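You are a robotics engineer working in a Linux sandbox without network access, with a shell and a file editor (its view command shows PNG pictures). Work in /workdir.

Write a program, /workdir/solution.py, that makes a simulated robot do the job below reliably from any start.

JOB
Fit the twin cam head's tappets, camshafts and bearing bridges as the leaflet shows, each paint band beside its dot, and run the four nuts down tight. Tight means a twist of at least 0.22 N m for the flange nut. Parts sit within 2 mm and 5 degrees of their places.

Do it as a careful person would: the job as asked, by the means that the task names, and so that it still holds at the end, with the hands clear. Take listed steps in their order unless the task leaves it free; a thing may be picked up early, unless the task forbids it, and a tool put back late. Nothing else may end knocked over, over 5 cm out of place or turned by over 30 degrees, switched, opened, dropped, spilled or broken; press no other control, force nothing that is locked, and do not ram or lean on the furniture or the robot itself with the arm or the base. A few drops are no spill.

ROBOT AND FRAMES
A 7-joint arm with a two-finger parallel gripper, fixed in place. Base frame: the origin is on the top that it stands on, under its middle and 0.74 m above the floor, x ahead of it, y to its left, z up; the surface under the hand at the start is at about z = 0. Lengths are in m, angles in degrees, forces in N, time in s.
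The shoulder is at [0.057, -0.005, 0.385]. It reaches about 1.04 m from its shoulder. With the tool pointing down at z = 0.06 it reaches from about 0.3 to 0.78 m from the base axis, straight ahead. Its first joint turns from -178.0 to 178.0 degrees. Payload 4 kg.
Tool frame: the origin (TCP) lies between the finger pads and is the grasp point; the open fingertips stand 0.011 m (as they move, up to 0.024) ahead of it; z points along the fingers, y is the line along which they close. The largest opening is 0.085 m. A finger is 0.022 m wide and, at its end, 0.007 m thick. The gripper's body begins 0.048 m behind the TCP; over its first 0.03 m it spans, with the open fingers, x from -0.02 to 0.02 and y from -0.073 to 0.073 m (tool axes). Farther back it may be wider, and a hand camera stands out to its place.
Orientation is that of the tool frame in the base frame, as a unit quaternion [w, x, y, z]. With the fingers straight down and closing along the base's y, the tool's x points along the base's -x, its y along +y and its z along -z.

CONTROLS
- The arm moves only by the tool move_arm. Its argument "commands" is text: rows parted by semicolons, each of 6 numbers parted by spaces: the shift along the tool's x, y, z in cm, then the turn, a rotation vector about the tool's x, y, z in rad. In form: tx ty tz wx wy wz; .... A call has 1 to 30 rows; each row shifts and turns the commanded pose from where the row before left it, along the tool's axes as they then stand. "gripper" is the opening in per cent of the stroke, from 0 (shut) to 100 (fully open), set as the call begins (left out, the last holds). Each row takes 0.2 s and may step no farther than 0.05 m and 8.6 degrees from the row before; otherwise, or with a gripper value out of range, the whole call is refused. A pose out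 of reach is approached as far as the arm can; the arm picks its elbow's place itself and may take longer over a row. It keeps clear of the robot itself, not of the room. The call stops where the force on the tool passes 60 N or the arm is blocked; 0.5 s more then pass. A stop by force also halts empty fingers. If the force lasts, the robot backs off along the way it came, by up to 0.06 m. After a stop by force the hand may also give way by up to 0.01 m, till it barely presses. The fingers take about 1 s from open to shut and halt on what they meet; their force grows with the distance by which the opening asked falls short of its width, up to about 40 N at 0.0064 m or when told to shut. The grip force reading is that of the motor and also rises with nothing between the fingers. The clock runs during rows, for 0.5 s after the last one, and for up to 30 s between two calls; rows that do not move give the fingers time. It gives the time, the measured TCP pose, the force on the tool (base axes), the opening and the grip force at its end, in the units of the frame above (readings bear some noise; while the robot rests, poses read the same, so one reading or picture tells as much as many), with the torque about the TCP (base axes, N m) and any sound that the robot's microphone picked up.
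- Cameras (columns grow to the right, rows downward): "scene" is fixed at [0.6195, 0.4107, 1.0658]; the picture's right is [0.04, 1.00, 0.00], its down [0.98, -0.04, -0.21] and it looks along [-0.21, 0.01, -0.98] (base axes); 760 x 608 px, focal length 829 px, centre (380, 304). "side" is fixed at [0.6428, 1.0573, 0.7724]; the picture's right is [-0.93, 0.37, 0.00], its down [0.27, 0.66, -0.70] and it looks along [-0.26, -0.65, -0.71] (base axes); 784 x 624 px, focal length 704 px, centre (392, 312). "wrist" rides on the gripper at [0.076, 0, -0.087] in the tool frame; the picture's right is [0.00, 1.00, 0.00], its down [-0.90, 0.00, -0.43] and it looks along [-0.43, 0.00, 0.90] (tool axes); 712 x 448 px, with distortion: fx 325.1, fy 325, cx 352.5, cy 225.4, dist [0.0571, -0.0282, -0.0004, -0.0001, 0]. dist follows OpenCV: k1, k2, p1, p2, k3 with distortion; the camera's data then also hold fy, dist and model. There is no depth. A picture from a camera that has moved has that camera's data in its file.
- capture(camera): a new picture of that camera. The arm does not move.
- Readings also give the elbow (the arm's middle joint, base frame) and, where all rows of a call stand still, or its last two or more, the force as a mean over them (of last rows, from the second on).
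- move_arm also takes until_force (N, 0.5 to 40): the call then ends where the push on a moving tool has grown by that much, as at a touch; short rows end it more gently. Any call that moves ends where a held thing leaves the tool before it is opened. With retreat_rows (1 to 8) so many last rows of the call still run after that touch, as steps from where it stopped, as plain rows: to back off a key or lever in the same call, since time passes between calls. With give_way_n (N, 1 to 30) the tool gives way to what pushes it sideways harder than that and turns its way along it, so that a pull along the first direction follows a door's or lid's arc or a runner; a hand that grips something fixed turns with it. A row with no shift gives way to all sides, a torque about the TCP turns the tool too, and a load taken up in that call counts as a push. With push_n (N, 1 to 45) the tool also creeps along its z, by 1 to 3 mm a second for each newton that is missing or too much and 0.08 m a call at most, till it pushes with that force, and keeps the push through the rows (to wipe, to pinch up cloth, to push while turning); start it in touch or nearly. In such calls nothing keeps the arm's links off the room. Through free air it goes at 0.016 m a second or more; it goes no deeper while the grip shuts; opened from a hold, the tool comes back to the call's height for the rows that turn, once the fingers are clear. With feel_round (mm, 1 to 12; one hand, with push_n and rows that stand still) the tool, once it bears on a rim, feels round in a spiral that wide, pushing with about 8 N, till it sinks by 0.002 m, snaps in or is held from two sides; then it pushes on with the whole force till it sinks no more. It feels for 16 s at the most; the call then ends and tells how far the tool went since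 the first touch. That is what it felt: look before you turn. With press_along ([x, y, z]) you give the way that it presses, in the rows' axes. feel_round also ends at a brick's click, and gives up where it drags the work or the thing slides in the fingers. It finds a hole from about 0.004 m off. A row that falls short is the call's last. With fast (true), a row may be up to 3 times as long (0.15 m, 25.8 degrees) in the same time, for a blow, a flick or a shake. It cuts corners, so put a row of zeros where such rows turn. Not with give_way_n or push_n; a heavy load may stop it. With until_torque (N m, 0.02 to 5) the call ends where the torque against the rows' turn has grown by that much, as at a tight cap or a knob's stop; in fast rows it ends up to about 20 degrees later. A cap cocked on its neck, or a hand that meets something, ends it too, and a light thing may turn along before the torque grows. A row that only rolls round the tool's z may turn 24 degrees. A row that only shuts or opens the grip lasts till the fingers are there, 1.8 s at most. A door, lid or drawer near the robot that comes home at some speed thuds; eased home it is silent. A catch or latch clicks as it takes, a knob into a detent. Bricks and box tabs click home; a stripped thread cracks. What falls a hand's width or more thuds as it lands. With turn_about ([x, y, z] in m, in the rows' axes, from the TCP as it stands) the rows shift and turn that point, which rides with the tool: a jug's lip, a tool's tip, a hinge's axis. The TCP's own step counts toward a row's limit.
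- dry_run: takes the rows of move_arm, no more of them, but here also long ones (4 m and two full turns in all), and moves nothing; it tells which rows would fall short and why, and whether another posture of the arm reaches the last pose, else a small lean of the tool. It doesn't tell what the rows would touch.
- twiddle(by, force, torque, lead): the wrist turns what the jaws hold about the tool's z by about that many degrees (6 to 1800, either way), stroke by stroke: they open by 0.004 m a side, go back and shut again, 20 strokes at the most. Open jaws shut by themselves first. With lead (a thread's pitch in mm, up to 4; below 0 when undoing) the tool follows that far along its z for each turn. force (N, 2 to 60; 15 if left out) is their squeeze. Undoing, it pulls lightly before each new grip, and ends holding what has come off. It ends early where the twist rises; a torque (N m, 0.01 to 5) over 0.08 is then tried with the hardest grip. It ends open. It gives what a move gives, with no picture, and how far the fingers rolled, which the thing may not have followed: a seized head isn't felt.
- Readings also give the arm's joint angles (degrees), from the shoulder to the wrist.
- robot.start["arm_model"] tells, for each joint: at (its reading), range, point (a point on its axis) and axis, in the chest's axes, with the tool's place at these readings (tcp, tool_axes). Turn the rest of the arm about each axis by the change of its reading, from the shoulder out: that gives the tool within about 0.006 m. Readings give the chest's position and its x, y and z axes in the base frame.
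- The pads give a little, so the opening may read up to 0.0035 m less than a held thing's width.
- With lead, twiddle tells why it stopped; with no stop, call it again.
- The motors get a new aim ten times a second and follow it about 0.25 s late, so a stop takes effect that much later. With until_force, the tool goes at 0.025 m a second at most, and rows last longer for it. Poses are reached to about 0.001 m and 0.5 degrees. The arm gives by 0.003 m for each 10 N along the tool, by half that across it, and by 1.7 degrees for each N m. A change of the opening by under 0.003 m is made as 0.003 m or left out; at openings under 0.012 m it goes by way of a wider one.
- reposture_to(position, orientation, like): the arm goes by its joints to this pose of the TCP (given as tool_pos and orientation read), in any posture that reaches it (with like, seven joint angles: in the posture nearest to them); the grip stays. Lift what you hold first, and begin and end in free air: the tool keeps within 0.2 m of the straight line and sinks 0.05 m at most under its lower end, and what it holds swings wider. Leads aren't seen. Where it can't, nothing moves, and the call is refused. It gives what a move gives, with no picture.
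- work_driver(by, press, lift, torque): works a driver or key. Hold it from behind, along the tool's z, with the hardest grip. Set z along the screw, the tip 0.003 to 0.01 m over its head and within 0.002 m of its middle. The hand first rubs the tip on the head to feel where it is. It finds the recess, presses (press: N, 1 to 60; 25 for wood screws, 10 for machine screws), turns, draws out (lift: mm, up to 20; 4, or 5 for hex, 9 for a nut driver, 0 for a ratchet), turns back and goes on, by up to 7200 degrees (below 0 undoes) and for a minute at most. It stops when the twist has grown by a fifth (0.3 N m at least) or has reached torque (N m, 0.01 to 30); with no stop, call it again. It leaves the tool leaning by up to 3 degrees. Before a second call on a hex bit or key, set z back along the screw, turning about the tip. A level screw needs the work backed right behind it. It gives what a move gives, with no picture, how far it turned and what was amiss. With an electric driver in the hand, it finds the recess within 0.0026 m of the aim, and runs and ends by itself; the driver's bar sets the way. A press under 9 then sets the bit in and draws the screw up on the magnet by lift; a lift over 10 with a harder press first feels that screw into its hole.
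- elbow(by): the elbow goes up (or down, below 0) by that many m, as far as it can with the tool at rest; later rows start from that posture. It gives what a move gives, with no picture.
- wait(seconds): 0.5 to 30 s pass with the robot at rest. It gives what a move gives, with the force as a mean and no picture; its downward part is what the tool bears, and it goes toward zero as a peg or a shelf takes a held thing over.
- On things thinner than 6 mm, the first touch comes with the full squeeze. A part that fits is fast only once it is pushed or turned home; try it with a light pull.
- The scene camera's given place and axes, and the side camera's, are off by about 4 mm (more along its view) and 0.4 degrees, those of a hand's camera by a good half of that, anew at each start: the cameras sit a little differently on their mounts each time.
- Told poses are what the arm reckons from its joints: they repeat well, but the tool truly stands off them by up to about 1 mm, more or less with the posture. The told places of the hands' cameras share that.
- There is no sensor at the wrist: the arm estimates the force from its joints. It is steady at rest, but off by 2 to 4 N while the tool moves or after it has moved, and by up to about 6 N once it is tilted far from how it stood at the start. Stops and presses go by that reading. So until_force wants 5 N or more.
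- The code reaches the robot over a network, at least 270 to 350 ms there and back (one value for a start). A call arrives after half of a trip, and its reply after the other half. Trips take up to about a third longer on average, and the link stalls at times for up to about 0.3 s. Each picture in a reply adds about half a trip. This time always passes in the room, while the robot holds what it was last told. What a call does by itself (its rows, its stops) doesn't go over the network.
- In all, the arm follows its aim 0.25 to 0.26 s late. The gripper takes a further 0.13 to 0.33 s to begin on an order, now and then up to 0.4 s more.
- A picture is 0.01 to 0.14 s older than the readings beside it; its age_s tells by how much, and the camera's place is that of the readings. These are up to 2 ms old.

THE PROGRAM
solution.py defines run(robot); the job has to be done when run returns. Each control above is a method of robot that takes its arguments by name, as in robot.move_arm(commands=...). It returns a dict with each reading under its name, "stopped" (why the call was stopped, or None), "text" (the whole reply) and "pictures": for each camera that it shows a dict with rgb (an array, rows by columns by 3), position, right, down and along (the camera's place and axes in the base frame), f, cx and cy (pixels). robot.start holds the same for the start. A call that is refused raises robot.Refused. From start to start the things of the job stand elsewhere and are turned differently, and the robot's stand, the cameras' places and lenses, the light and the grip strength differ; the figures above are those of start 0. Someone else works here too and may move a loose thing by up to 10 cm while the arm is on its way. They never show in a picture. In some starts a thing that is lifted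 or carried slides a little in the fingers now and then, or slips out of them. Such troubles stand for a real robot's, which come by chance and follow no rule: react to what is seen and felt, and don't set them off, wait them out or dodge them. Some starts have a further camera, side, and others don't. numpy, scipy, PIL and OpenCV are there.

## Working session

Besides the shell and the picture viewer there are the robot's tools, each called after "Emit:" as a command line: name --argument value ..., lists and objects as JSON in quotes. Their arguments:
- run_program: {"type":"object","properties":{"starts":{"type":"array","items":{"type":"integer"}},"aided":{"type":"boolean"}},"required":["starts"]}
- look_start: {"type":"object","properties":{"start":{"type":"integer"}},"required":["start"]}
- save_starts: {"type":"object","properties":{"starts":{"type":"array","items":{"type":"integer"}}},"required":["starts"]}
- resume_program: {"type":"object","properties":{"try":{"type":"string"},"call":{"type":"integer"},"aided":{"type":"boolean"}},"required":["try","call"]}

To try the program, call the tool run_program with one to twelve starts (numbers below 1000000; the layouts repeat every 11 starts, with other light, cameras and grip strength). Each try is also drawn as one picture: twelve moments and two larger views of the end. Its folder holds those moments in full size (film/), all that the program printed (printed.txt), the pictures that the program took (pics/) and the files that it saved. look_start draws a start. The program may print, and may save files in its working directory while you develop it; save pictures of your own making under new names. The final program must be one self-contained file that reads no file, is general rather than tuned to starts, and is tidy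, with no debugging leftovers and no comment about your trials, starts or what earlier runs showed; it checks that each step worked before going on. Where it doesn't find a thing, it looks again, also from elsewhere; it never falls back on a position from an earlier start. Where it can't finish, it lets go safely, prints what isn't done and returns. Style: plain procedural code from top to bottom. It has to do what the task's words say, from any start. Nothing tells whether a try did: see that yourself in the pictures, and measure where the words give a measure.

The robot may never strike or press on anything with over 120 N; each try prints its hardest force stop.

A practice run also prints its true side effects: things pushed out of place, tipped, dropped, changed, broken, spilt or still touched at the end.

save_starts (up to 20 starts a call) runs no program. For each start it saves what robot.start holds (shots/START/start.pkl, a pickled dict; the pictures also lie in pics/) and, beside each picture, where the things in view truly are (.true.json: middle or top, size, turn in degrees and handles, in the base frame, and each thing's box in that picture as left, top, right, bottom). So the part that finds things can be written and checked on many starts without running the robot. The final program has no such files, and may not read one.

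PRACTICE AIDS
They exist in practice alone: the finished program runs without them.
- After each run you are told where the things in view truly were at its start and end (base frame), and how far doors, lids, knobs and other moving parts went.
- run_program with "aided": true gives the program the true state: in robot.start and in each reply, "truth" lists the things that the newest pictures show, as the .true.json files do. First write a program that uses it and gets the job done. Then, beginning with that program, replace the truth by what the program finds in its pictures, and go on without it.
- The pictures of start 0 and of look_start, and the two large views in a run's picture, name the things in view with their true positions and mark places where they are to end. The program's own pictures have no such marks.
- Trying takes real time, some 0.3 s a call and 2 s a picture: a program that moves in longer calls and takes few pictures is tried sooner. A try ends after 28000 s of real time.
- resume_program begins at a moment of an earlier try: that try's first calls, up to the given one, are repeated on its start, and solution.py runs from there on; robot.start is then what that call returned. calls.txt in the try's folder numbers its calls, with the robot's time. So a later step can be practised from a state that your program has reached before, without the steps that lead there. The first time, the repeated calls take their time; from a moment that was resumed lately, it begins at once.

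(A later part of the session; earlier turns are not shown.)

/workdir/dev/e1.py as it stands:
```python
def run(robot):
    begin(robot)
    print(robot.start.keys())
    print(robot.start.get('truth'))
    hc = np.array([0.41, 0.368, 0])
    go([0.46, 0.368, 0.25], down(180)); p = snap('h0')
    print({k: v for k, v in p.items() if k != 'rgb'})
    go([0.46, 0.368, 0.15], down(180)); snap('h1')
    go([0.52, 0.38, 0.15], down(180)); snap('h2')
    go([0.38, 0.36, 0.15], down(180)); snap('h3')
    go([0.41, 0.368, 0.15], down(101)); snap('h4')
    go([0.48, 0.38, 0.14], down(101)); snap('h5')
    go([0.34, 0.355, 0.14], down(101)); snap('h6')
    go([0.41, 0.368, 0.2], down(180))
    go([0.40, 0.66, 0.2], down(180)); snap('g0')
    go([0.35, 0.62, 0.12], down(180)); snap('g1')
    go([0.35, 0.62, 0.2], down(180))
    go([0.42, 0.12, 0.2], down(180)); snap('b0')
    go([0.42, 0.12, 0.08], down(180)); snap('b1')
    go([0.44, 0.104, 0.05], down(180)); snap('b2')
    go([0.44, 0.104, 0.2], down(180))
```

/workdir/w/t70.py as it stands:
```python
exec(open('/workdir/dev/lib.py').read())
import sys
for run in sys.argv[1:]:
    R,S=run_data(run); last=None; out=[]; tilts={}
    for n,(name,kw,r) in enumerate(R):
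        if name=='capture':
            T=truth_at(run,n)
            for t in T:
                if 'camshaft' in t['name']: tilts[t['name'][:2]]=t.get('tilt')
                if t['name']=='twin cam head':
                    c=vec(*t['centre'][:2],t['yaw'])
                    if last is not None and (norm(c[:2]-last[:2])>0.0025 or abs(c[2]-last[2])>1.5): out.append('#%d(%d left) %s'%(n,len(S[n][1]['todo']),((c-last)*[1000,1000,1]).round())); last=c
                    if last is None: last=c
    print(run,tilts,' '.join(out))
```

```bash
cd /workdir && cat dev/ed.py && sed -i "s#'src/p\([123]\).py'#'p\1'#g" w/e1.py && python3 w/e1.py; grep -n "feel_in" src/*.py dev/*.py; cat dev/build.py
```

```text
import re
def sub(f,a,b,n=1):
    p=open('/workdir/src/%s.py'%f).read(); assert p.count(a)>=1,(f,a); assert n is None or p.count(a)==n,(p.count(a),a)
    open('/workdir/src/%s.py'%f,'w').write(p.replace(a,b))
def setdef(f,name,text):
    """replace a top-level def (text may hold several, or be empty)"""
    p=open('/workdir/src/%s.py'%f).read(); a=re.search(r'^def %s\('%name,p,re.M).start(); m=re.compile(r'\n\n\n(?=\S)').search(p,a)
    rest=p[m.end():] if m else ''
    t=text.strip('\n'); p=p[:a]+(t+('\n\n\n' if rest else '\n') if t else '')+rest
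    open('/workdir/src/%s.py'%f,'w').write(p.rstrip('\n')+'\n')
src/p1.py:416:def feel_in():
src/p3.py:580:        for push in (lambda: lower_to(goal, 8), lambda: lower_to(goal, 18), lambda: measure_held(snapshot()), feel_in):
dev/build.py:6:    exit_=[n for n in 'fit parts_in plan_for head_in calibrate height_over find_nut lower_to feel_in lying_at right_way_round at_rest plan_aside hollowness step_at'.split() if n in names]
import sys,re
src=''.join(open('/workdir/src/%s.py'%f).read() for f in ('p1','p2','p3'))
def dev_source(extra=''):
    names=set(re.findall(r'^def (\w+)',src,re.M))
    enter=[n for n in 'learn_camera find_head survey find_part fit_part pick insert run_down suspects inspect set_aside set_down seated press find_nut_again secure'.split() if n in names]
    exit_=[n for n in 'fit parts_in plan_for head_in calibrate height_over find_nut lower_to feel_in lying_at right_way_round at_rest plan_aside hollowness step_at'.split() if n in names]
    return src+'\nTRACE_ENTER=%r\nTRACE_EXIT=%r\n'%(enter,exit_)+open('/workdir/dev/tail.py').read()+extra
if __name__=='__main__':
    if sys.argv[1:]==['final']: out=src
    else: out=dev_source(''.join('\n'+open(f).read() for f in sys.argv[1:]))
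    compile(out,'solution','exec'); open('/workdir/solution.py','w').write(out); print(len(out.split('\n')),'lines')
```

```bash
cd /workdir && cp -r src w/src_v25 && python3 dev/build.py dev/x_truth.py && cat dev/x_truth.py
```

```text
2096 lines
# practice: let go of parts on the way, then leave the rest to the program
def truth_near(kind, p, r=0.12):
    truth = DEV.truth if hasattr(DEV, 'truth') else []
    truth = truth['things'] if isinstance(truth, dict) else truth
    name = {'nut': 'flange nut', 'bridge': 'bearing bridge'}.get(kind, kind)
    ts = sorted([t for t in truth if t['name'] == name], key=lambda t: norm(vec(*t['centre']) - p))
    return ' '.join('%s y%.0f tilt%d' % (vec(*t['centre']) * 1000, t['yaw'], t.get('tilt', -1)) for t in ts[:1])
_keep = Spy.keep
def keep(self, name, kw, r):
    if name == 'capture' and 'truth' in r: DEV.truth = r['truth']
    _keep(self, name, kw, r)
Spy.keep = keep
_inspect2 = inspect
def inspect(kind, spot, expected=None):
    ok = _inspect2(kind, spot, expected)
    got = world.loose[-1].pose if ok else None
    log('INSPECT', kind, '#%d' % DEV.n, 'got', ok and '%s tilt%.0f' % (middle_of(kind, got) * 1000, tilt_of(got[1]) / DEG), 'truth', truth_near(kind, spot))
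    return ok
```

Emit:
run_program --starts '[28,13]' --aided true

```text
start 28: the program ran to its end; ended at 1479 s after 829 calls; force stops 0; side effects: none; picture: runs/025_start28/film.png
truly, at the start (base frame, m): twin cam head middle [0.353, 0.415, 0.058], turned 159.0 degrees; inlet tappet middle [0.747, 0.35, 0.017], turned -161.0 degrees; inlet tappet middle [0.7, 0.333, 0.017], turned -161.0 degrees; inlet tappet middle [0.653, 0.317, 0.017], turned -161.0 degrees; inlet tappet middle [0.606, 0.301, 0.017], turned -161.0 degrees; inlet camshaft middle [0.028, 0.326, 0.032], turned 165.0 degrees; exhaust tappet middle [0.729, 0.402, 0.017], turned -161.0 degrees; exhaust tappet middle [0.682, 0.385, 0.017], turned -161.0 degrees; exhaust tappet middle [0.635, 0.369, 0.017], turned -161.0 degrees; exhaust tappet middle [0.588, 0.352, 0.017], turned -161.0 degrees; exhaust camshaft middle [0.042, 0.38, 0.032], turned 165.0 degrees; bearing bridge middle [0.096, 0.407, 0.014], turned 75.0 degrees; bearing bridge middle [0.105, 0.44, 0.014], turned 75.0 degrees; flange nut middle [0.711, 0.454, 0.015], turned -161.0 degrees; flange nut middle [0.664, 0.437, 0.015], turned -161.0 degrees; flange nut middle [0.617, 0.421, 0.015], turned -161.0 degrees
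truly, at the end (base frame, m): twin cam head middle [0.368, 0.421, 0.058], turned 157.0 degrees; inlet tappet middle [0.288, 0.424, 0.058], turned -62.0 degrees; inlet tappet middle [0.326, 0.409, 0.058], turned -139.0 degrees; inlet tappet middle [0.389, 0.382, 0.058], turned -140.0 degrees; inlet tappet middle [0.427, 0.366, 0.058], turned -13.0 degrees; inlet camshaft middle [0.351, 0.398, 0.086], turned 157.0 degrees; exhaust tappet middle [0.31, 0.476, 0.058], turned 3.0 degrees; exhaust tappet middle [0.348, 0.46, 0.058], turned -124.0 degrees; exhaust tappet middle [0.411, 0.433, 0.058], turned -137.0 degrees; exhaust tappet middle [0.449, 0.417, 0.058], turned -4.0 degrees; exhaust camshaft middle [0.373, 0.449, 0.086], turned 157.0 degrees; bearing bridge middle [0.274, 0.461, 0.095], turned -23.0 degrees; bearing bridge middle [0.464, 0.381, 0.095], turned -23.0 degrees; flange nut middle [0.255, 0.417, 0.108], turned -65.0 degrees; flange nut middle [0.292, 0.505, 0.108], turned 117.0 degrees; flange nut middle [0.445, 0.337, 0.108], turned -155.0 degrees
robot time 1478, calls 829, pics 152, real 2312

start 13: the program ran to its end; ended at 1408 s after 777 calls; force stops 0; side effects: none; picture: runs/025_start13/film.png
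truly, at the start (base frame, m): twin cam head middle [0.343, 0.312, 0.058], turned 169.0 degrees; inlet tappet middle [0.736, 0.28, 0.017], turned -167.0 degrees; inlet tappet middle [0.688, 0.269, 0.017], turned -167.0 degrees; inlet tappet middle [0.639, 0.258, 0.017], turned -167.0 degrees; inlet tappet middle [0.59, 0.246, 0.017], turned -167.0 degrees; inlet camshaft middle [0.036, 0.265, 0.032], turned 172.0 degrees; exhaust tappet middle [0.724, 0.334, 0.017], turned -167.0 degrees; exhaust tappet middle [0.675, 0.323, 0.017], turned -167.0 degrees; exhaust tappet middle [0.627, 0.311, 0.017], turned -167.0 degrees; exhaust tappet middle [0.578, 0.3, 0.017], turned -167.0 degrees; exhaust camshaft middle [0.043, 0.32, 0.032], turned 172.0 degrees; bearing bridge middle [0.094, 0.353, 0.014], turned 82.0 degrees; bearing bridge middle [0.099, 0.387, 0.014], turned 82.0 degrees; flange nut middle [0.711, 0.388, 0.015], turned -167.0 degrees; flange nut middle [0.663, 0.376, 0.015], turned -167.0 degrees; flange nut middle [0.614, 0.365, 0.015], turned -167.0 degrees
truly, at the end (base frame, m): twin cam head middle [0.348, 0.317, 0.058], turned 169.0 degrees; inlet tappet middle [0.268, 0.304, 0.058], turned 31.0 degrees; inlet tappet middle [0.309, 0.296, 0.058], turned -157.0 degrees; inlet tappet middle [0.376, 0.283, 0.058], turned -149.0 degrees; inlet tappet middle [0.416, 0.275, 0.058], turned -1.0 degrees; inlet camshaft middle [0.335, 0.291, 0.086], turned 169.0 degrees; exhaust tappet middle [0.279, 0.359, 0.058], turned 1.0 degrees; exhaust tappet middle [0.319, 0.351, 0.058], turned -123.0 degrees; exhaust tappet middle [0.387, 0.338, 0.058], turned -158.0 degrees; exhaust tappet middle [0.427, 0.33, 0.058], turned -1.0 degrees; exhaust camshaft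 middle [0.346, 0.346, 0.086], turned 169.0 degrees; bearing bridge middle [0.449, 0.298, 0.095], turned -11.0 degrees; bearing bridge middle [0.247, 0.337, 0.095], turned 169.0 degrees; flange nut middle [0.237, 0.29, 0.108], turned -145.0 degrees; flange nut middle [0.256, 0.384, 0.108], turned -115.0 degrees; flange nut middle [0.44, 0.251, 0.108], turned 155.0 degrees
robot time 1408, calls 777, pics 160, real 2047
```

```bash
cd /workdir; python3 w/t70.py 025_start28 025_start13 | cut -c1-600; python3 w/t75.py 025_start28 | cut -c1-170
```

```text
025_start28 {'in': 1, 'ex': 1} #354(4 left) [3. 2. 0.] #472(3 left) [ 2. -1. -2.] #513(3 left) [3. 1. 1.] #527(3 left) [-1. -2. -2.] #543(2 left) [3. 2. 1.] #656(2 left) [ 2.  3. -1.] #720(1 left) [ 3.  2. -1.] #803(1 left) [ 0. -1.  2.]
025_start13 {'in': 1, 'ex': 1} #515(3 left) [2. 2. 0.] #604(2 left) [2. 2. 0.]
--
328 est-true [ 1.7 -1.6] tcp-true [ 3.1 -2.1] yaw -172 turn 312 dtcp [0.1 0.8] dtrue [1. 0.] end tcp-true [ 2.2 -1.3]
334 est-true [ 1.6 -1. ] tcp-true [ 3.  -1.4] yaw 176 turn 300 dtcp [0.2 0.8] dtrue [1. 1.] end tcp-true [ 2.2 -1.6]
340 est-true [ 1.4 -1.5] tcp-true [ 2.3 -2.2] yaw 175 turn 299 dtcp [-2.2  2.1] dtrue [0. 0.] end tcp-true [ 0.1 -0.1]
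347 est-true [ 2.2 -1. ] tcp-true [ 3.1 -1.5] yaw 177 turn 301 dtcp [-2.1  2.3] dtrue [1. 1.] end tcp-true [-0.  -0.2]
354 est-true [ 1.7 -1.4] tcp-true [ 2.9 -2. ] yaw 177 turn 77 dtcp [-0.5 -1.3] dtrue [0. 0.] end tcp-true [ 2.4 -3.3]
370 est-true [ 1.8 -1.1] tcp-true [ 2.  -1.8] yaw 160 turn 161 dtcp [-2.8  0.8] dtrue [1. 0.] end tcp-true [-1.8 -1. ]
387 est-true [ 1.2 -1. ] tcp-true [ 1.3 -1.2] yaw 179 turn 177 dtcp [-2.7  0.3] dtrue [0. 1.] end tcp-true [-1.4 -1.9]
404 est-true [ 1.7 -1.2] tcp-true [ 2.6 -1.7] yaw -177 turn 307 dtcp [-2.4 -1.1] dtrue [ 1.1 -4. ] end tcp-true [-1.   1.1]
--
441 est-true [ 0.8 -0.7] tcp-true [0.7 0.2] yaw -172 turn 106 dtcp [-1.2 -0.4] dtrue [0. 0.] end tcp-true [-0.5 -0.2]
458 est-true [ 1.  -0.6] tcp-true [1.5 0.7] yaw -157 turn 332 dtcp [-2.8 -0.4] dtrue [-1. -1.] end tcp-true [-0.3  1.3]
465 est-true [ 1.2 -0.8] tcp-true [ 1.8 -0.4] yaw 170 turn 299 dtcp [-2.5  1.1] dtrue [ 0. -1.] end tcp-true [-0.7  1.7]
472 est-true [ 0.9 -0.7] tcp-true [ 1.6 -0.6] yaw 171 turn 84 dtcp [-3.5  1.3] dtrue [1. 1.] end tcp-true [-2.9 -0.3]
489 est-true [ 0.9 -0.8] tcp-true [1.4 0.4] yaw -152 turn 336 dtcp [-1.3  1. ] dtrue [1. 0.] end tcp-true [-0.9  1.4]
496 est-true [ 1.  -0.6] tcp-true [ 1.6 -0.3] yaw 171 turn 219 dtcp [-3.1  2.4] dtrue [1. 1.] end tcp-true [-2.5  1.1]
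513 est-true [ 1.5 -0.5] tcp-true [2.3 0.2] yaw -167 turn 322 dtcp [-4.2 -0.8] dtrue [-1. -2.] end tcp-true [-0.9  1.4]
520 est-true [ 0.9 -0.5] tcp-true [ 1.  -0.8] yaw 171 turn 300 dtcp [-3.3  0.6] dtrue [-1. -1.] end tcp-true [-1.3  0.8]
527 est-true [ 0.8 -1. ] tcp-true [ 1.4 -1. ] yaw 170 turn 299 dtcp [-3.6  1.8] dtrue [2. 2.] end tcp-true [-4.2 -1.2]
--
564 est-true [1.3 0.3] tcp-true [1.5 0.1] yaw -144 turn 62 dtcp [ 0.1 -0.5] dtrue [0. 1.] end tcp-true [ 1.6 -1.4]
581 est-true [ 1.3 -0.4] tcp-true [2.9 0.1] yaw -145 turn 73 dtcp [ 0.  -1.8] dtrue [1. 0.] end tcp-true [ 1.9 -1.7]
598 est-true [1.1 0.5] tcp-true [2.9 0.8] yaw -157 turn 308 dtcp [-4.   0.1] dtrue [-1.  0.] end tcp-true [-0.1  0.9]
605 est-true [ 1.5 -0.5] tcp-true [ 2.9 -0.5] yaw -165 turn 61 dtcp [ 0.  -1.6] dtrue [1. 1.] end tcp-true [ 1.9 -3.1]
622 est-true [ 1.2 -0.7] tcp-true [ 2.7 -0.6] yaw -166 turn 145 dtcp [-3.  -1.3] dtrue [2. 1.] end tcp-true [-2.3 -2.9]
639 est-true [1.2 0.1] tcp-true [1.2 0.9] yaw -130 turn 202 dtcp [-2.4 -1.2] dtrue [2. 2.] end tcp-true [-3.2 -2.3]
656 est-true [1.1 0. ] tcp-true [ 1.5 -0.1] yaw -153 turn 312 dtcp [-3.2  0.3] dtrue [0. 0.] end tcp-true [-1.7  0.2]
663 est-true [ 0.9 -0.3] tcp-true [ 1.8 -0.7] yaw -165 turn 53 dtcp [-0.6 -1.4] dtrue [0. 1.] end tcp-true [ 1.2 -3.1]
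680 est-true [ 1.6 -0.5] tcp-true [ 2.5 -0.7] yaw -159 turn 306 dtcp [-4.4  0.4] dtrue [-1. -1.] end tcp-true [-0.9  0.7]
687 est-true [ 1.7 -0.5] tcp-true [ 2.2 -0.8] yaw -164 turn 300 dtcp [-4.8 -0.5] dtrue [-1. -2.] end tcp-true [-1.6  0.7]
694 est-true [ 1.2 -0.1] tcp-true [ 1.9 -0.3] yaw -165 turn 96 dtcp [-1.5 -1.9] dtrue [1. 2.] end tcp-true [-0.6 -4.2]
--
741 est-true [ 1.5 -0.2] tcp-true [ 1.5 -1. ] yaw -146 turn 318 dtcp [-1.7 -0.7] dtrue [ 0. -1.] end tcp-true [-0.2 -0.7]
748 est-true [1.5 0.2] tcp-true [ 2.  -0.4] yaw -164 turn 114 dtcp [-1.5 -1.6] dtrue [0. 1.] end tcp-true [ 0.5 -3. ]
765 est-true [ 1.9 -0.4] tcp-true [ 2.8 -0.4] yaw -158 turn 111 dtcp [-2.  -2.7] dtrue [1. 1.] end tcp-true [-0.2 -4.1]
782 est-true [ 1.4 -0.2] tcp-true [ 2.  -0.3] yaw -150 turn 315 dtcp [-2.9 -1.8] dtrue [ 0. -2.] end tcp-true [-0.9 -0.1]
789 est-true [ 0.9 -0.2] tcp-true [ 2.1 -0.6] yaw -165 turn 300 dtcp [-3.5 -1.2] dtrue [-1. -2.] end tcp-true [-0.4  0.2]
796 est-true [ 1.6 -0.4] tcp-true [ 1.9 -0.7] yaw -166 turn 300 dtcp [-2.5 -0.2] dtrue [ 1. -1.] end tcp-true [-1.6  0.1]
803 est-true [ 0.9 -0.1] tcp-true [ 1.2 -0.7] yaw -165 turn 300 dtcp [-2.5  1.4] dtrue [0. 1.] end tcp-true [-1.3 -0.3]
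810 est-true [ 1.4 -0.3] tcp-true [ 2.4 -0.3] yaw -165 turn 300 dtcp [-4.  -1.1] dtrue [ 0. -2.] end tcp-true [-1.6  0.6]
```

```bash
cd /workdir && ps aux --sort=-%cpu | head -4 | cut -c1-150; df -h /workdir | tail -1; du -sh runs; python3 dev/build.py
```

```text
USER       PID %CPU %MEM    VSZ   RSS TTY      STAT START   TIME COMMAND
root         1  0.4  0.3  66288 14360 ?        S<Ll Dec25   2:40 /process_api --firecracker-init --addr 0.0.0.0:2024 --max-ws-buffer-size 32768 --bloc
root      1926  0.3  0.0      0     0 ?        I    Dec25   2:22 [kdamond.0]
/dev/vda        252G   14G   68G  18% /
13G	runs
2077 lines
```

Emit:
run_program --starts '[42,43,44,45,46,47,48,49,50,51,52,53]'

```text
start 42: the program ran to its end; ended at 1187 s after 664 calls; force stops 0; side effects: none; picture: runs/026_start42/film.png
truly, at the start (base frame, m): twin cam head middle [0.476, 0.002, 0.058], turned 5.0 degrees; inlet tappet middle [0.707, -0.306, 0.017], turned 144.0 degrees; inlet tappet middle [0.666, -0.277, 0.017], turned 144.0 degrees; inlet tappet middle [0.626, -0.247, 0.017], turned 144.0 degrees; inlet tappet middle [0.585, -0.218, 0.017], turned 144.0 degrees; inlet camshaft middle [0.196, 0.183, 0.032], turned 139.0 degrees; exhaust tappet middle [0.739, -0.262, 0.017], turned 144.0 degrees; exhaust tappet middle [0.699, -0.232, 0.017], turned 144.0 degrees; exhaust tappet middle [0.658, -0.203, 0.017], turned 144.0 degrees; exhaust tappet middle [0.618, -0.174, 0.017], turned 144.0 degrees; exhaust camshaft middle [0.233, 0.225, 0.032], turned 139.0 degrees; bearing bridge middle [0.293, 0.225, 0.014], turned 49.0 degrees; bearing bridge middle [0.316, 0.25, 0.014], turned 49.0 degrees; flange nut middle [0.771, -0.217, 0.015], turned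 144.0 degrees; flange nut middle [0.731, -0.188, 0.015], turned 144.0 degrees; flange nut middle [0.691, -0.159, 0.015], turned 144.0 degrees
truly, at the end (base frame, m): twin cam head middle [0.475, -0.002, 0.058], turned 5.0 degrees; inlet tappet middle [0.548, 0.033, 0.058], turned -150.0 degrees; inlet tappet middle [0.507, 0.029, 0.058], turned 164.0 degrees; inlet tappet middle [0.438, 0.023, 0.058], turned 174.0 degrees; inlet tappet middle [0.398, 0.019, 0.058], turned -105.0 degrees; inlet camshaft middle [0.481, 0.027, 0.086], turned 5.0 degrees; exhaust tappet middle [0.553, -0.023, 0.058], turned 152.0 degrees; exhaust tappet middle [0.512, -0.027, 0.058], turned -163.0 degrees; exhaust tappet middle [0.443, -0.033, 0.058], turned 165.0 degrees; exhaust tappet middle [0.403, -0.036, 0.058], turned 165.0 degrees; exhaust camshaft middle [0.486, -0.029, 0.086], turned 5.0 degrees; bearing bridge middle [0.373, -0.011, 0.095], turned 5.0 degrees; bearing bridge middle [0.578, 0.007, 0.095], turned 5.0 degrees; flange nut middle [0.574, 0.055, 0.108], turned 52.0 degrees; flange nut middle [0.582, -0.04, 0.108], turned 172.0 degrees; flange nut middle [0.368, 0.036, 0.108], turned 82.0 degrees
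robot time 1187, calls 664, pics 143, real 1867

start 43: the program ran to its end; ended at 1153 s after 592 calls; force stops 0; side effects: none; picture: runs/026_start43/film.png
truly, at the start (base frame, m): twin cam head middle [0.321, 0.405, 0.058], turned 175.0 degrees; inlet tappet middle [0.719, 0.319, 0.017], turned -177.0 degrees; inlet tappet middle [0.669, 0.316, 0.017], turned -177.0 degrees; inlet tappet middle [0.619, 0.313, 0.017], turned -177.0 degrees; inlet tappet middle [0.57, 0.31, 0.017], turned -177.0 degrees; inlet camshaft middle [0.033, 0.323, 0.032], turned -169.0 degrees; exhaust tappet middle [0.716, 0.374, 0.017], turned -177.0 degrees; exhaust tappet middle [0.666, 0.371, 0.017], turned -177.0 degrees; exhaust tappet middle [0.616, 0.368, 0.017], turned -177.0 degrees; exhaust tappet middle [0.566, 0.365, 0.017], turned -177.0 degrees; exhaust camshaft middle [0.022, 0.378, 0.032], turned -169.0 degrees; bearing bridge middle [0.058, 0.427, 0.014], turned 101.0 degrees; bearing bridge middle [0.052, 0.46, 0.014], turned 101.0 degrees; flange nut middle [0.713, 0.429, 0.015], turned -177.0 degrees; flange nut middle [0.663, 0.426, 0.015], turned -177.0 degrees; flange nut middle [0.613, 0.423, 0.015], turned -177.0 degrees
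truly, at the end (base frame, m): twin cam head middle [0.324, 0.408, 0.058], turned 175.0 degrees; inlet tappet middle [0.247, 0.388, 0.058], turned 29.0 degrees; inlet tappet middle [0.288, 0.384, 0.058], turned -151.0 degrees; inlet tappet middle [0.356, 0.378, 0.058], turned -151.0 degrees; inlet tappet middle [0.397, 0.374, 0.058], turned 0.0 degrees; inlet camshaft middle [0.315, 0.381, 0.086], turned 175.0 degrees; exhaust tappet middle [0.252, 0.443, 0.058], turned 5.0 degrees; exhaust tappet middle [0.293, 0.44, 0.058], turned -123.0 degrees; exhaust tappet middle [0.361, 0.433, 0.058], turned -151.0 degrees; exhaust tappet middle [0.402, 0.429, 0.058], turned 0.0 degrees; exhaust camshaft middle [0.32, 0.437, 0.086], turned 175.0 degrees; bearing bridge middle [0.427, 0.399, 0.095], turned -5.0 degrees; bearing bridge middle [0.222, 0.418, 0.095], turned 175.0 degrees; flange nut middle [0.218, 0.371, 0.108], turned -136.0 degrees; flange nut middle [0.226, 0.465, 0.108], turned 135.0 degrees; flange nut middle [0.423, 0.352, 0.108], turned 165.0 degrees
robot time 1153, calls 592, pics 138, real 1765

start 44: the program ran to its end; ended at 1061 s after 569 calls; force stops 0; side effects: none; picture: runs/026_start44/film.png
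truly, at the start (base frame, m): twin cam head middle [0.41, 0.368, 0.058], turned 11.0 degrees; inlet tappet middle [0.333, 0.043, 0.017], turned 96.0 degrees; inlet tappet middle [0.327, 0.092, 0.017], turned 96.0 degrees; inlet tappet middle [0.322, 0.142, 0.017], turned 96.0 degrees; inlet tappet middle [0.316, 0.192, 0.017], turned 96.0 degrees; inlet camshaft middle [0.302, 0.682, 0.032], turned 89.0 degrees; exhaust tappet middle [0.387, 0.049, 0.017], turned 96.0 degrees; exhaust tappet middle [0.382, 0.098, 0.017], turned 96.0 degrees; exhaust tappet middle [0.376, 0.148, 0.017], turned 96.0 degrees; exhaust tappet middle [0.371, 0.198, 0.017], turned 96.0 degrees; exhaust camshaft middle [0.358, 0.681, 0.032], turned 89.0 degrees; bearing bridge middle [0.397, 0.635, 0.014], turned -1.0 degrees; bearing bridge middle [0.431, 0.634, 0.014], turned -1.0 degrees; flange nut middle [0.442, 0.055, 0.015], turned 96.0 degrees; flange nut middle [0.437, 0.104, 0.015], turned 96.0 degrees; flange nut middle [0.431, 0.154, 0.015], turned 96.0 degrees
truly, at the end (base frame, m): twin cam head middle [0.41, 0.367, 0.058], turned 10.0 degrees; inlet tappet middle [0.479, 0.408, 0.058], turned -66.0 degrees; inlet tappet middle [0.439, 0.401, 0.058], turned 110.0 degrees; inlet tappet middle [0.371, 0.389, 0.058], turned 121.0 degrees; inlet tappet middle [0.331, 0.381, 0.058], turned 76.0 degrees; inlet camshaft middle [0.413, 0.396, 0.086], turned 10.0 degrees; exhaust tappet middle [0.489, 0.353, 0.058], turned -114.0 degrees; exhaust tappet middle [0.449, 0.346, 0.058], turned 159.0 degrees; exhaust tappet middle [0.381, 0.334, 0.058], turned 121.0 degrees; exhaust tappet middle [0.341, 0.326, 0.058], turned 112.0 degrees; exhaust camshaft middle [0.423, 0.341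, 0.086], turned 10.0 degrees; bearing bridge middle [0.309, 0.348, 0.095], turned 10.0 degrees; bearing bridge middle [0.512, 0.385, 0.095], turned 10.0 degrees; flange nut middle [0.503, 0.433, 0.108], turned -152.0 degrees; flange nut middle [0.52, 0.339, 0.108], turned 119.0 degrees; flange nut middle [0.3, 0.396, 0.108], turned 87.0 degrees
robot time 1060, calls 569, pics 138, real 1594

start 45: the program ran to its end; ended at 2332 s after 1427 calls; force stops 0; side effects: none; picture: runs/026_start45/film.png
truly, at the start (base frame, m): twin cam head middle [0.387, 0.413, 0.058], turned 171.0 degrees; inlet tappet middle [0.328, 0.011, 0.017], turned 100.0 degrees; inlet tappet middle [0.319, 0.061, 0.017], turned 100.0 degrees; inlet tappet middle [0.311, 0.11, 0.017], turned 100.0 degrees; inlet tappet middle [0.302, 0.159, 0.017], turned 100.0 degrees; inlet camshaft middle [0.318, 0.678, 0.032], turned 85.0 degrees; exhaust tappet middle [0.382, 0.021, 0.017], turned 100.0 degrees; exhaust tappet middle [0.373, 0.07, 0.017], turned 100.0 degrees; exhaust tappet middle [0.365, 0.119, 0.017], turned 100.0 degrees; exhaust tappet middle [0.356, 0.169, 0.017], turned 100.0 degrees; exhaust camshaft middle [0.374, 0.673, 0.032], turned 85.0 degrees; bearing bridge middle [0.41, 0.625, 0.014], turned -5.0 degrees; bearing bridge middle [0.444, 0.622, 0.014], turned -5.0 degrees; flange nut middle [0.436, 0.03, 0.015], turned 100.0 degrees; flange nut middle [0.428, 0.08, 0.015], turned 100.0 degrees; flange nut middle [0.419, 0.129, 0.015], turned 100.0 degrees
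truly, at the end (base frame, m): twin cam head middle [0.39, 0.417, 0.058], turned 170.0 degrees; inlet tappet middle [0.311, 0.403, 0.058], turned 83.0 degrees; inlet tappet middle [0.351, 0.395, 0.058], turned 138.0 degrees; inlet tappet middle [0.419, 0.384, 0.058], turned 114.0 degrees; inlet tappet middle [0.46, 0.376, 0.058], turned 106.0 degrees; inlet camshaft middle [0.377, 0.391, 0.086], turned 170.0 degrees; exhaust tappet middle [0.321, 0.458, 0.058], turned 154.0 degrees; exhaust tappet middle [0.361, 0.451, 0.058], turned 158.0 degrees; exhaust tappet middle [0.429, 0.439, 0.058], turned 128.0 degrees; exhaust tappet middle [0.469, 0.432, 0.058], turned 112.0 degrees; exhaust camshaft middle [0.387, 0.446, 0.086], turned 170.0 degrees; bearing bridge middle [0.492, 0.399, 0.095], turned -10.0 degrees; bearing bridge middle [0.289, 0.435, 0.095], turned -10.0 degrees; flange nut middle [0.28, 0.388, 0.108], turned 97.0 degrees; flange nut middle [0.297, 0.482, 0.108], turned 97.0 degrees; flange nut middle [0.483, 0.352, 0.108], turned 127.0 degrees
robot time 2332, calls 1427, pics 190, real 3782

start 46: the program ran to its end; ended at 1226 s after 650 calls; force stops 0; side effects: none; picture: runs/026_start46/film.png
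truly, at the start (base frame, m): twin cam head middle [0.343, 0.312, 0.058], turned 169.0 degrees; inlet tappet middle [0.736, 0.28, 0.017], turned -167.0 degrees; inlet tappet middle [0.688, 0.269, 0.017], turned -167.0 degrees; inlet tappet middle [0.639, 0.258, 0.017], turned -167.0 degrees; inlet tappet middle [0.59, 0.246, 0.017], turned -167.0 degrees; inlet camshaft middle [0.036, 0.265, 0.032], turned 172.0 degrees; exhaust tappet middle [0.724, 0.334, 0.017], turned -167.0 degrees; exhaust tappet middle [0.675, 0.323, 0.017], turned -167.0 degrees; exhaust tappet middle [0.627, 0.311, 0.017], turned -167.0 degrees; exhaust tappet middle [0.578, 0.3, 0.017], turned -167.0 degrees; exhaust camshaft middle [0.043, 0.32, 0.032], turned 172.0 degrees; bearing bridge middle [0.094, 0.353, 0.014], turned 82.0 degrees; bearing bridge middle [0.099, 0.387, 0.014], turned 82.0 degrees; flange nut middle [0.711, 0.388, 0.015], turned -167.0 degrees; flange nut middle [0.663, 0.376, 0.015], turned -167.0 degrees; flange nut middle [0.614, 0.365, 0.015], turned -167.0 degrees
truly, at the end (base frame, m): twin cam head middle [0.346, 0.317, 0.058], turned 169.0 degrees; inlet tappet middle [0.267, 0.304, 0.058], turned 31.0 degrees; inlet tappet middle [0.307, 0.296, 0.058], turned -149.0 degrees; inlet tappet middle [0.375, 0.282, 0.058], turned -149.0 degrees; inlet tappet middle [0.415, 0.274, 0.058], turned -1.0 degrees; inlet camshaft middle [0.334, 0.291, 0.086], turned 169.0 degrees; exhaust tappet middle [0.278, 0.359, 0.058], turned -1.0 degrees; exhaust tappet middle [0.318, 0.351, 0.058], turned -113.0 degrees; exhaust tappet middle [0.386, 0.337, 0.058], turned -158.0 degrees; exhaust tappet middle [0.426, 0.329, 0.058], turned -1.0 degrees; exhaust camshaft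 middle [0.345, 0.345, 0.086], turned 169.0 degrees; bearing bridge middle [0.447, 0.297, 0.095], turned -11.0 degrees; bearing bridge middle [0.246, 0.337, 0.095], turned -11.0 degrees; flange nut middle [0.236, 0.29, 0.108], turned -161.0 degrees; flange nut middle [0.255, 0.384, 0.108], turned 125.0 degrees; flange nut middle [0.438, 0.25, 0.108], turned 154.0 degrees
robot time 1226, calls 650, pics 140, real 1930

start 47: the program ran to its end; ended at 1161 s after 623 calls; force stops 0; side effects: none; picture: runs/026_start47/film.png
truly, at the start (base frame, m): twin cam head middle [0.36, 0.333, 0.058], turned 91.0 degrees; inlet tappet middle [0.298, -0.052, 0.017], turned 86.0 degrees; inlet tappet middle [0.302, -0.002, 0.017], turned 86.0 degrees; inlet tappet middle [0.305, 0.048, 0.017], turned 86.0 degrees; inlet tappet middle [0.309, 0.098, 0.017], turned 86.0 degrees; inlet camshaft middle [0.314, 0.629, 0.032], turned 92.0 degrees; exhaust tappet middle [0.353, -0.056, 0.017], turned 86.0 degrees; exhaust tappet middle [0.357, -0.006, 0.017], turned 86.0 degrees; exhaust tappet middle [0.36, 0.044, 0.017], turned 86.0 degrees; exhaust tappet middle [0.364, 0.094, 0.017], turned 86.0 degrees; exhaust camshaft middle [0.37, 0.631, 0.032], turned 92.0 degrees; bearing bridge middle [0.411, 0.587, 0.014], turned 2.0 degrees; bearing bridge middle [0.445, 0.588, 0.014], turned 2.0 degrees; flange nut middle [0.408, -0.06, 0.015], turned 86.0 degrees; flange nut middle [0.412, -0.01, 0.015], turned 86.0 degrees; flange nut middle [0.415, 0.04, 0.015], turned 86.0 degrees
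truly, at the end (base frame, m): twin cam head middle [0.372, 0.328, 0.058], turned 89.0 degrees; inlet tappet middle [0.345, 0.404, 0.058], turned 73.0 degrees; inlet tappet middle [0.344, 0.363, 0.058], turned 117.0 degrees; inlet tappet middle [0.343, 0.294, 0.058], turned 117.0 degrees; inlet tappet middle [0.343, 0.253, 0.058], turned 101.0 degrees; inlet camshaft middle [0.344, 0.336, 0.086], turned 89.0 degrees; exhaust tappet middle [0.401, 0.403, 0.058], turned -8.0 degrees; exhaust tappet middle [0.4, 0.362, 0.058], turned 162.0 degrees; exhaust tappet middle [0.399, 0.293, 0.058], turned 118.0 degrees; exhaust tappet middle [0.399, 0.252, 0.058], turned 172.0 degrees; exhaust camshaft middle [0.4, 0.336, 0.086], turned 89.0 degrees; bearing bridge middle [0.371, 0.224, 0.095], turned -91.0 degrees; bearing bridge middle [0.373, 0.431, 0.095], turned -90.0 degrees; flange nut middle [0.325, 0.431, 0.108], turned 106.0 degrees; flange nut middle [0.42, 0.43, 0.108], turned 107.0 degrees; flange nut middle [0.323, 0.225, 0.108], turned 106.0 degrees
robot time 1161, calls 623, pics 141, real 1819

start 48: the program ran to its end; ended at 1229 s after 665 calls; force stops 0; side effects: none; picture: runs/026_start48/film.png
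truly, at the start (base frame, m): twin cam head middle [0.338, 0.327, 0.058], turned -102.0 degrees; inlet tappet middle [0.708, 0.281, 0.017], turned -179.0 degrees; inlet tappet middle [0.658, 0.279, 0.017], turned -179.0 degrees; inlet tappet middle [0.608, 0.278, 0.017], turned -179.0 degrees; inlet tappet middle [0.558, 0.277, 0.017], turned -179.0 degrees; inlet camshaft middle [0.014, 0.28, 0.032], turned -172.0 degrees; exhaust tappet middle [0.707, 0.336, 0.017], turned -179.0 degrees; exhaust tappet middle [0.657, 0.334, 0.017], turned -179.0 degrees; exhaust tappet middle [0.607, 0.333, 0.017], turned -179.0 degrees; exhaust tappet middle [0.557, 0.332, 0.017], turned -179.0 degrees; exhaust camshaft middle [0.006, 0.335, 0.032], turned -172.0 degrees; bearing bridge middle [0.045, 0.381, 0.014], turned 98.0 degrees; bearing bridge middle [0.041, 0.415, 0.014], turned 98.0 degrees; flange nut middle [0.705, 0.391, 0.015], turned -179.0 degrees; flange nut middle [0.655, 0.389, 0.015], turned -179.0 degrees; flange nut middle [0.605, 0.388, 0.015], turned -179.0 degrees
truly, at the end (base frame, m): twin cam head middle [0.338, 0.327, 0.058], turned -102.0 degrees; inlet tappet middle [0.349, 0.248, 0.058], turned -100.0 degrees; inlet tappet middle [0.358, 0.288, 0.058], turned -157.0 degrees; inlet tappet middle [0.372, 0.355, 0.058], turned -158.0 degrees; inlet tappet middle [0.381, 0.395, 0.058], turned -158.0 degrees; inlet camshaft middle [0.364, 0.315, 0.086], turned -102.0 degrees; exhaust tappet middle [0.294, 0.26, 0.058], turned 23.0 degrees; exhaust tappet middle [0.303, 0.3, 0.058], turned -112.0 degrees; exhaust tappet middle [0.317, 0.367, 0.058], turned -158.0 degrees; exhaust tappet middle [0.326, 0.407, 0.058], turned 80.0 degrees; exhaust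 camshaft middle [0.309, 0.326, 0.086], turned -102.0 degrees; bearing bridge middle [0.359, 0.428, 0.095], turned 78.0 degrees; bearing bridge middle [0.316, 0.227, 0.095], turned 78.0 degrees; flange nut middle [0.362, 0.217, 0.108], turned -144.0 degrees; flange nut middle [0.27, 0.237, 0.108], turned -172.0 degrees; flange nut middle [0.406, 0.418, 0.108], turned -174.0 degrees
robot time 1229, calls 665, pics 142, real 1936

start 49: the program ran to its end; ended at 1150 s after 590 calls; force stops 0; side effects: none; picture: runs/026_start49/film.png
truly, at the start (base frame, m): twin cam head middle [0.363, 0.289, 0.058], turned 156.0 degrees; inlet tappet middle [0.333, -0.07, 0.017], turned 101.0 degrees; inlet tappet middle [0.324, -0.021, 0.017], turned 101.0 degrees; inlet tappet middle [0.314, 0.028, 0.017], turned 101.0 degrees; inlet tappet middle [0.304, 0.077, 0.017], turned 101.0 degrees; inlet camshaft middle [0.317, 0.645, 0.032], turned 97.0 degrees; exhaust tappet middle [0.387, -0.059, 0.017], turned 101.0 degrees; exhaust tappet middle [0.378, -0.01, 0.017], turned 101.0 degrees; exhaust tappet middle [0.368, 0.039, 0.017], turned 101.0 degrees; exhaust tappet middle [0.358, 0.088, 0.017], turned 101.0 degrees; exhaust camshaft middle [0.373, 0.652, 0.032], turned 97.0 degrees; bearing bridge middle [0.418, 0.612, 0.014], turned 7.0 degrees; bearing bridge middle [0.452, 0.616, 0.014], turned 7.0 degrees; flange nut middle [0.441, -0.049, 0.015], turned 101.0 degrees; flange nut middle [0.432, 0.0, 0.015], turned 101.0 degrees; flange nut middle [0.422, 0.049, 0.015], turned 101.0 degrees
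truly, at the end (base frame, m): twin cam head middle [0.367, 0.292, 0.058], turned 156.0 degrees; inlet tappet middle [0.287, 0.298, 0.058], turned 77.0 degrees; inlet tappet middle [0.324, 0.281, 0.058], turned 138.0 degrees; inlet tappet middle [0.387, 0.253, 0.058], turned 137.0 degrees; inlet tappet middle [0.425, 0.236, 0.058], turned 104.0 degrees; inlet camshaft middle [0.348, 0.27, 0.086], turned 156.0 degrees; exhaust tappet middle [0.31, 0.349, 0.058], turned 76.0 degrees; exhaust tappet middle [0.348, 0.332, 0.058], turned -176.0 degrees; exhaust tappet middle [0.41, 0.303, 0.058], turned 139.0 degrees; exhaust tappet middle [0.448, 0.287, 0.058], turned -103.0 degrees; exhaust camshaft middle [0.371, 0.321, 0.086], turned 156.0 degrees; bearing bridge middle [0.461, 0.25, 0.095], turned -24.0 degrees; bearing bridge middle [0.274, 0.335, 0.095], turned -24.0 degrees; flange nut middle [0.254, 0.292, 0.108], turned 145.0 degrees; flange nut middle [0.293, 0.378, 0.108], turned 56.0 degrees; flange nut middle [0.441, 0.206, 0.108], turned 145.0 degrees
robot time 1150, calls 590, pics 139, real 1789

start 50: the program ran to its end; ended at 1339 s after 667 calls; force stops 0; side effects: none; picture: runs/026_start50/film.png
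truly, at the start (base frame, m): twin cam head middle [0.353, 0.415, 0.058], turned 159.0 degrees; inlet tappet middle [0.748, 0.35, 0.017], turned -161.0 degrees; inlet tappet middle [0.7, 0.333, 0.017], turned -161.0 degrees; inlet tappet middle [0.653, 0.317, 0.017], turned -161.0 degrees; inlet tappet middle [0.606, 0.3, 0.017], turned -161.0 degrees; inlet camshaft middle [0.028, 0.326, 0.032], turned 165.0 degrees; exhaust tappet middle [0.729, 0.401, 0.017], turned -161.0 degrees; exhaust tappet middle [0.682, 0.385, 0.017], turned -161.0 degrees; exhaust tappet middle [0.635, 0.369, 0.017], turned -161.0 degrees; exhaust tappet middle [0.588, 0.352, 0.017], turned -161.0 degrees; exhaust camshaft middle [0.042, 0.38, 0.032], turned 165.0 degrees; bearing bridge middle [0.096, 0.407, 0.014], turned 75.0 degrees; bearing bridge middle [0.105, 0.44, 0.014], turned 75.0 degrees; flange nut middle [0.711, 0.453, 0.015], turned -161.0 degrees; flange nut middle [0.664, 0.437, 0.015], turned -161.0 degrees; flange nut middle [0.617, 0.421, 0.015], turned -161.0 degrees
truly, at the end (base frame, m): twin cam head middle [0.359, 0.419, 0.058], turned 159.0 degrees; inlet tappet middle [0.279, 0.42, 0.058], turned -60.0 degrees; inlet tappet middle [0.317, 0.405, 0.058], turned -136.0 degrees; inlet tappet middle [0.382, 0.38, 0.058], turned -137.0 degrees; inlet tappet middle [0.42, 0.365, 0.058], turned -4.0 degrees; inlet camshaft middle [0.343, 0.395, 0.086], turned 159.0 degrees; exhaust tappet middle [0.299, 0.472, 0.058], turned 10.0 degrees; exhaust tappet middle [0.338, 0.457, 0.058], turned -122.0 degrees; exhaust tappet middle [0.402, 0.432, 0.058], turned -135.0 degrees; exhaust tappet middle [0.44, 0.417, 0.058], turned -4.0 degrees; exhaust camshaft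 middle [0.362, 0.448, 0.086], turned 159.0 degrees; bearing bridge middle [0.264, 0.456, 0.095], turned -21.0 degrees; bearing bridge middle [0.456, 0.381, 0.095], turned -21.0 degrees; flange nut middle [0.246, 0.412, 0.108], turned -153.0 degrees; flange nut middle [0.281, 0.5, 0.108], turned 117.0 degrees; flange nut middle [0.438, 0.337, 0.108], turned -153.0 degrees
robot time 1339, calls 667, pics 157, real 2035

start 51: the program ran to its end; ended at 1114 s after 571 calls; force stops 0; side effects: none; picture: runs/026_start51/film.png
truly, at the start (base frame, m): twin cam head middle [0.259, 0.321, 0.058], turned -107.0 degrees; inlet tappet middle [0.674, 0.251, 0.017], turned 170.0 degrees; inlet tappet middle [0.625, 0.259, 0.017], turned 170.0 degrees; inlet tappet middle [0.575, 0.268, 0.017], turned 170.0 degrees; inlet tappet middle [0.526, 0.277, 0.017], turned 170.0 degrees; inlet camshaft middle [-0.023, 0.271, 0.032], turned -177.0 degrees; exhaust tappet middle [0.683, 0.305, 0.017], turned 170.0 degrees; exhaust tappet middle [0.634, 0.314, 0.017], turned 170.0 degrees; exhaust tappet middle [0.585, 0.322, 0.017], turned 170.0 degrees; exhaust tappet middle [0.536, 0.331, 0.017], turned 170.0 degrees; exhaust camshaft middle [-0.026, 0.327, 0.032], turned -177.0 degrees; bearing bridge middle [0.017, 0.37, 0.014], turned 93.0 degrees; bearing bridge middle [0.016, 0.404, 0.014], turned 93.0 degrees; flange nut middle [0.693, 0.359, 0.015], turned 170.0 degrees; flange nut middle [0.644, 0.368, 0.015], turned 170.0 degrees; flange nut middle [0.594, 0.376, 0.015], turned 170.0 degrees
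truly, at the end (base frame, m): twin cam head middle [0.258, 0.323, 0.058], turned -107.0 degrees; inlet tappet middle [0.262, 0.242, 0.058], turned -179.0 degrees; inlet tappet middle [0.274, 0.282, 0.058], turned -165.0 degrees; inlet tappet middle [0.295, 0.348, 0.058], turned -120.0 degrees; inlet tappet middle [0.306, 0.387, 0.058], turned -120.0 degrees; inlet camshaft middle [0.282, 0.308, 0.086], turned -107.0 degrees; exhaust tappet middle [0.209, 0.259, 0.058], turned -120.0 degrees; exhaust tappet middle [0.221, 0.298, 0.058], turned -164.0 degrees; exhaust tappet middle [0.241, 0.364, 0.058], turned -165.0 degrees; exhaust tappet middle [0.253, 0.403, 0.058], turned -163.0 degrees; exhaust camshaft middle [0.229, 0.324, 0.086], turned -107.0 degrees; bearing bridge middle [0.288, 0.422, 0.095], turned 73.0 degrees; bearing bridge middle [0.227, 0.225, 0.095], turned 73.0 degrees; flange nut middle [0.273, 0.21, 0.108], turned 147.0 degrees; flange nut middle [0.182, 0.238, 0.108], turned 147.0 degrees; flange nut middle [0.333, 0.407, 0.108], turned 176.0 degrees
robot time 1113, calls 571, pics 138, real 1662

start 52: the program ran to its end; ended at 1207 s after 673 calls; force stops 0; side effects: none; picture: runs/026_start52/film.png
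truly, at the start (base frame, m): twin cam head middle [0.244, 0.327, 0.058], turned 78.0 degrees; inlet tappet middle [0.698, 0.304, 0.017], turned -160.0 degrees; inlet tappet middle [0.651, 0.287, 0.017], turned -160.0 degrees; inlet tappet middle [0.604, 0.27, 0.017], turned -160.0 degrees; inlet tappet middle [0.556, 0.253, 0.017], turned -160.0 degrees; inlet camshaft middle [-0.013, 0.25, 0.032], turned 174.0 degrees; exhaust tappet middle [0.679, 0.356, 0.017], turned -160.0 degrees; exhaust tappet middle [0.632, 0.339, 0.017], turned -160.0 degrees; exhaust tappet middle [0.585, 0.322, 0.017], turned -160.0 degrees; exhaust tappet middle [0.538, 0.305, 0.017], turned -160.0 degrees; exhaust camshaft middle [-0.008, 0.305, 0.032], turned 174.0 degrees; bearing bridge middle [0.042, 0.34, 0.014], turned 84.0 degrees; bearing bridge middle [0.045, 0.374, 0.014], turned 84.0 degrees; flange nut middle [0.661, 0.407, 0.015], turned -160.0 degrees; flange nut middle [0.614, 0.391, 0.015], turned -160.0 degrees; flange nut middle [0.567, 0.374, 0.015], turned -160.0 degrees
truly, at the end (base frame, m): twin cam head middle [0.253, 0.322, 0.058], turned 77.0 degrees; inlet tappet middle [0.243, 0.402, 0.058], turned -85.0 degrees; inlet tappet middle [0.234, 0.362, 0.058], turned -130.0 degrees; inlet tappet middle [0.218, 0.294, 0.058], turned -130.0 degrees; inlet tappet middle [0.209, 0.255, 0.058], turned -93.0 degrees; inlet camshaft middle [0.227, 0.335, 0.086], turned 77.0 degrees; exhaust tappet middle [0.297, 0.389, 0.058], turned -144.0 degrees; exhaust tappet middle [0.288, 0.349, 0.058], turned -93.0 degrees; exhaust tappet middle [0.273, 0.282, 0.058], turned -139.0 degrees; exhaust tappet middle [0.264, 0.242, 0.058], turned -127.0 degrees; exhaust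 camshaft middle [0.282, 0.323, 0.086], turned 77.0 degrees; bearing bridge middle [0.231, 0.221, 0.095], turned 77.0 degrees; bearing bridge middle [0.276, 0.422, 0.095], turned 77.0 degrees; flange nut middle [0.23, 0.433, 0.108], turned -172.0 degrees; flange nut middle [0.322, 0.412, 0.108], turned -119.0 degrees; flange nut middle [0.184, 0.232, 0.108], turned 155.0 degrees
robot time 1207, calls 673, pics 141, real 1978

start 53: the program ran to its end; ended at 1224 s after 637 calls; force stops 0; side effects: none; picture: runs/026_start53/film.png
truly, at the start (base frame, m): twin cam head middle [0.476, 0.002, 0.058], turned 5.0 degrees; inlet tappet middle [0.707, -0.306, 0.017], turned 144.0 degrees; inlet tappet middle [0.666, -0.277, 0.017], turned 144.0 degrees; inlet tappet middle [0.626, -0.247, 0.017], turned 144.0 degrees; inlet tappet middle [0.585, -0.218, 0.017], turned 144.0 degrees; inlet camshaft middle [0.196, 0.183, 0.032], turned 139.0 degrees; exhaust tappet middle [0.739, -0.262, 0.017], turned 144.0 degrees; exhaust tappet middle [0.699, -0.232, 0.017], turned 144.0 degrees; exhaust tappet middle [0.658, -0.203, 0.017], turned 144.0 degrees; exhaust tappet middle [0.618, -0.174, 0.017], turned 144.0 degrees; exhaust camshaft middle [0.233, 0.225, 0.032], turned 139.0 degrees; bearing bridge middle [0.293, 0.225, 0.014], turned 49.0 degrees; bearing bridge middle [0.316, 0.25, 0.014], turned 49.0 degrees; flange nut middle [0.771, -0.217, 0.015], turned 144.0 degrees; flange nut middle [0.731, -0.188, 0.015], turned 144.0 degrees; flange nut middle [0.691, -0.159, 0.015], turned 144.0 degrees
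truly, at the end (base frame, m): twin cam head middle [0.475, -0.003, 0.058], turned 4.0 degrees; inlet tappet middle [0.549, 0.031, 0.058], turned 174.0 degrees; inlet tappet middle [0.508, 0.028, 0.058], turned 161.0 degrees; inlet tappet middle [0.439, 0.022, 0.058], turned 170.0 degrees; inlet tappet middle [0.398, 0.019, 0.058], turned -106.0 degrees; inlet camshaft middle [0.481, 0.026, 0.086], turned 4.0 degrees; exhaust tappet middle [0.553, -0.025, 0.058], turned 151.0 degrees; exhaust tappet middle [0.512, -0.028, 0.058], turned -168.0 degrees; exhaust tappet middle [0.443, -0.033, 0.058], turned 165.0 degrees; exhaust tappet middle [0.402, -0.036, 0.058], turned 164.0 degrees; exhaust camshaft middle [0.485, -0.03, 0.086], turned 4.0 degrees; bearing bridge middle [0.372, -0.011, 0.095], turned 4.0 degrees; bearing bridge middle [0.578, 0.004, 0.095], turned 4.0 degrees; flange nut middle [0.575, 0.052, 0.108], turned 110.0 degrees; flange nut middle [0.582, -0.043, 0.108], turned 110.0 degrees; flange nut middle [0.369, 0.037, 0.108], turned 170.0 degrees
robot time 1224, calls 637, pics 139, real 1897
```

```bash
cd /workdir; cp solution.py w/sol_026.py; for s in 42 43 44 45 46 47 48 49 50 51 52 53; do r=runs/026_start$s; echo "$s: printed: $(cat $r/printed.txt | tr '\n' '|') find_part $(grep -c '> find_part' $r/log.txt) inspect $(grep -c '> inspect' $r/log.txt) press $(grep -c '> press' $r/log.txt) feel $(grep -c 'feel_round' $r/log.txt) left $(grep -c 'left the tool' $r/log.txt) dry $(grep -c ' dry ' $r/log.txt) again $(grep -c '> find_nut_again' $r/log.txt) thud $(grep -ci 'thud\|crack\|heard\|sound' $r/log.txt)"; done; ls runs/026_start45; cat dev/sm.sh
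```

```text
42: printed: robot time 1187, calls 664, pics 143, real 1867| find_part 0 inspect 0 press 0 feel 0 left 0 dry 0 again 0 thud 0
43: printed: robot time 1153, calls 592, pics 138, real 1765| find_part 0 inspect 0 press 1 feel 0 left 0 dry 0 again 0 thud 0
44: printed: robot time 1060, calls 569, pics 138, real 1594| find_part 0 inspect 0 press 0 feel 0 left 0 dry 0 again 0 thud 0
45: printed: robot time 2332, calls 1427, pics 190, real 3782| find_part 2 inspect 4 press 1 feel 0 left 2 dry 26 again 0 thud 2
46: printed: robot time 1226, calls 650, pics 140, real 1930| find_part 0 inspect 0 press 2 feel 1 left 0 dry 13 again 0 thud 0
47: printed: robot time 1161, calls 623, pics 141, real 1819| find_part 0 inspect 0 press 1 feel 0 left 0 dry 0 again 0 thud 0
48: printed: robot time 1229, calls 665, pics 142, real 1936| find_part 0 inspect 0 press 0 feel 0 left 0 dry 1 again 0 thud 0
49: printed: robot time 1150, calls 590, pics 139, real 1789| find_part 0 inspect 0 press 1 feel 1 left 0 dry 0 again 0 thud 0
50: printed: robot time 1339, calls 667, pics 157, real 2035| find_part 1 inspect 2 press 1 feel 0 left 1 dry 0 again 0 thud 0
51: printed: robot time 1113, calls 571, pics 138, real 1662| find_part 0 inspect 0 press 0 feel 0 left 0 dry 1 again 0 thud 0
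52: printed: robot time 1207, calls 673, pics 141, real 1978| find_part 0 inspect 0 press 0 feel 0 left 0 dry 45 again 0 thud 0
53: printed: robot time 1224, calls 637, pics 139, real 1897| find_part 0 inspect 0 press 2 feel 0 left 0 dry 0 again 0 thud 0
calls.txt
film
film.png
log.txt
pics
printed.txt
replies.pkl
solution.py
states.pkl
#!/bin/bash
# summary of recovery logs
for r in "$@"; do echo "== $r"; grep -E "DROP|INSPECT|RESULT|< hollowness|< plan_aside|< suspects|< press|Error|Traceback|< seated False|< plan_for" runs/$r/log.txt | sed -E 's/^ +//; s/pose=.*tool=/tool=/; s/stance=.*gap=/gap=/' | cut -c1-${W:-210}; done
```

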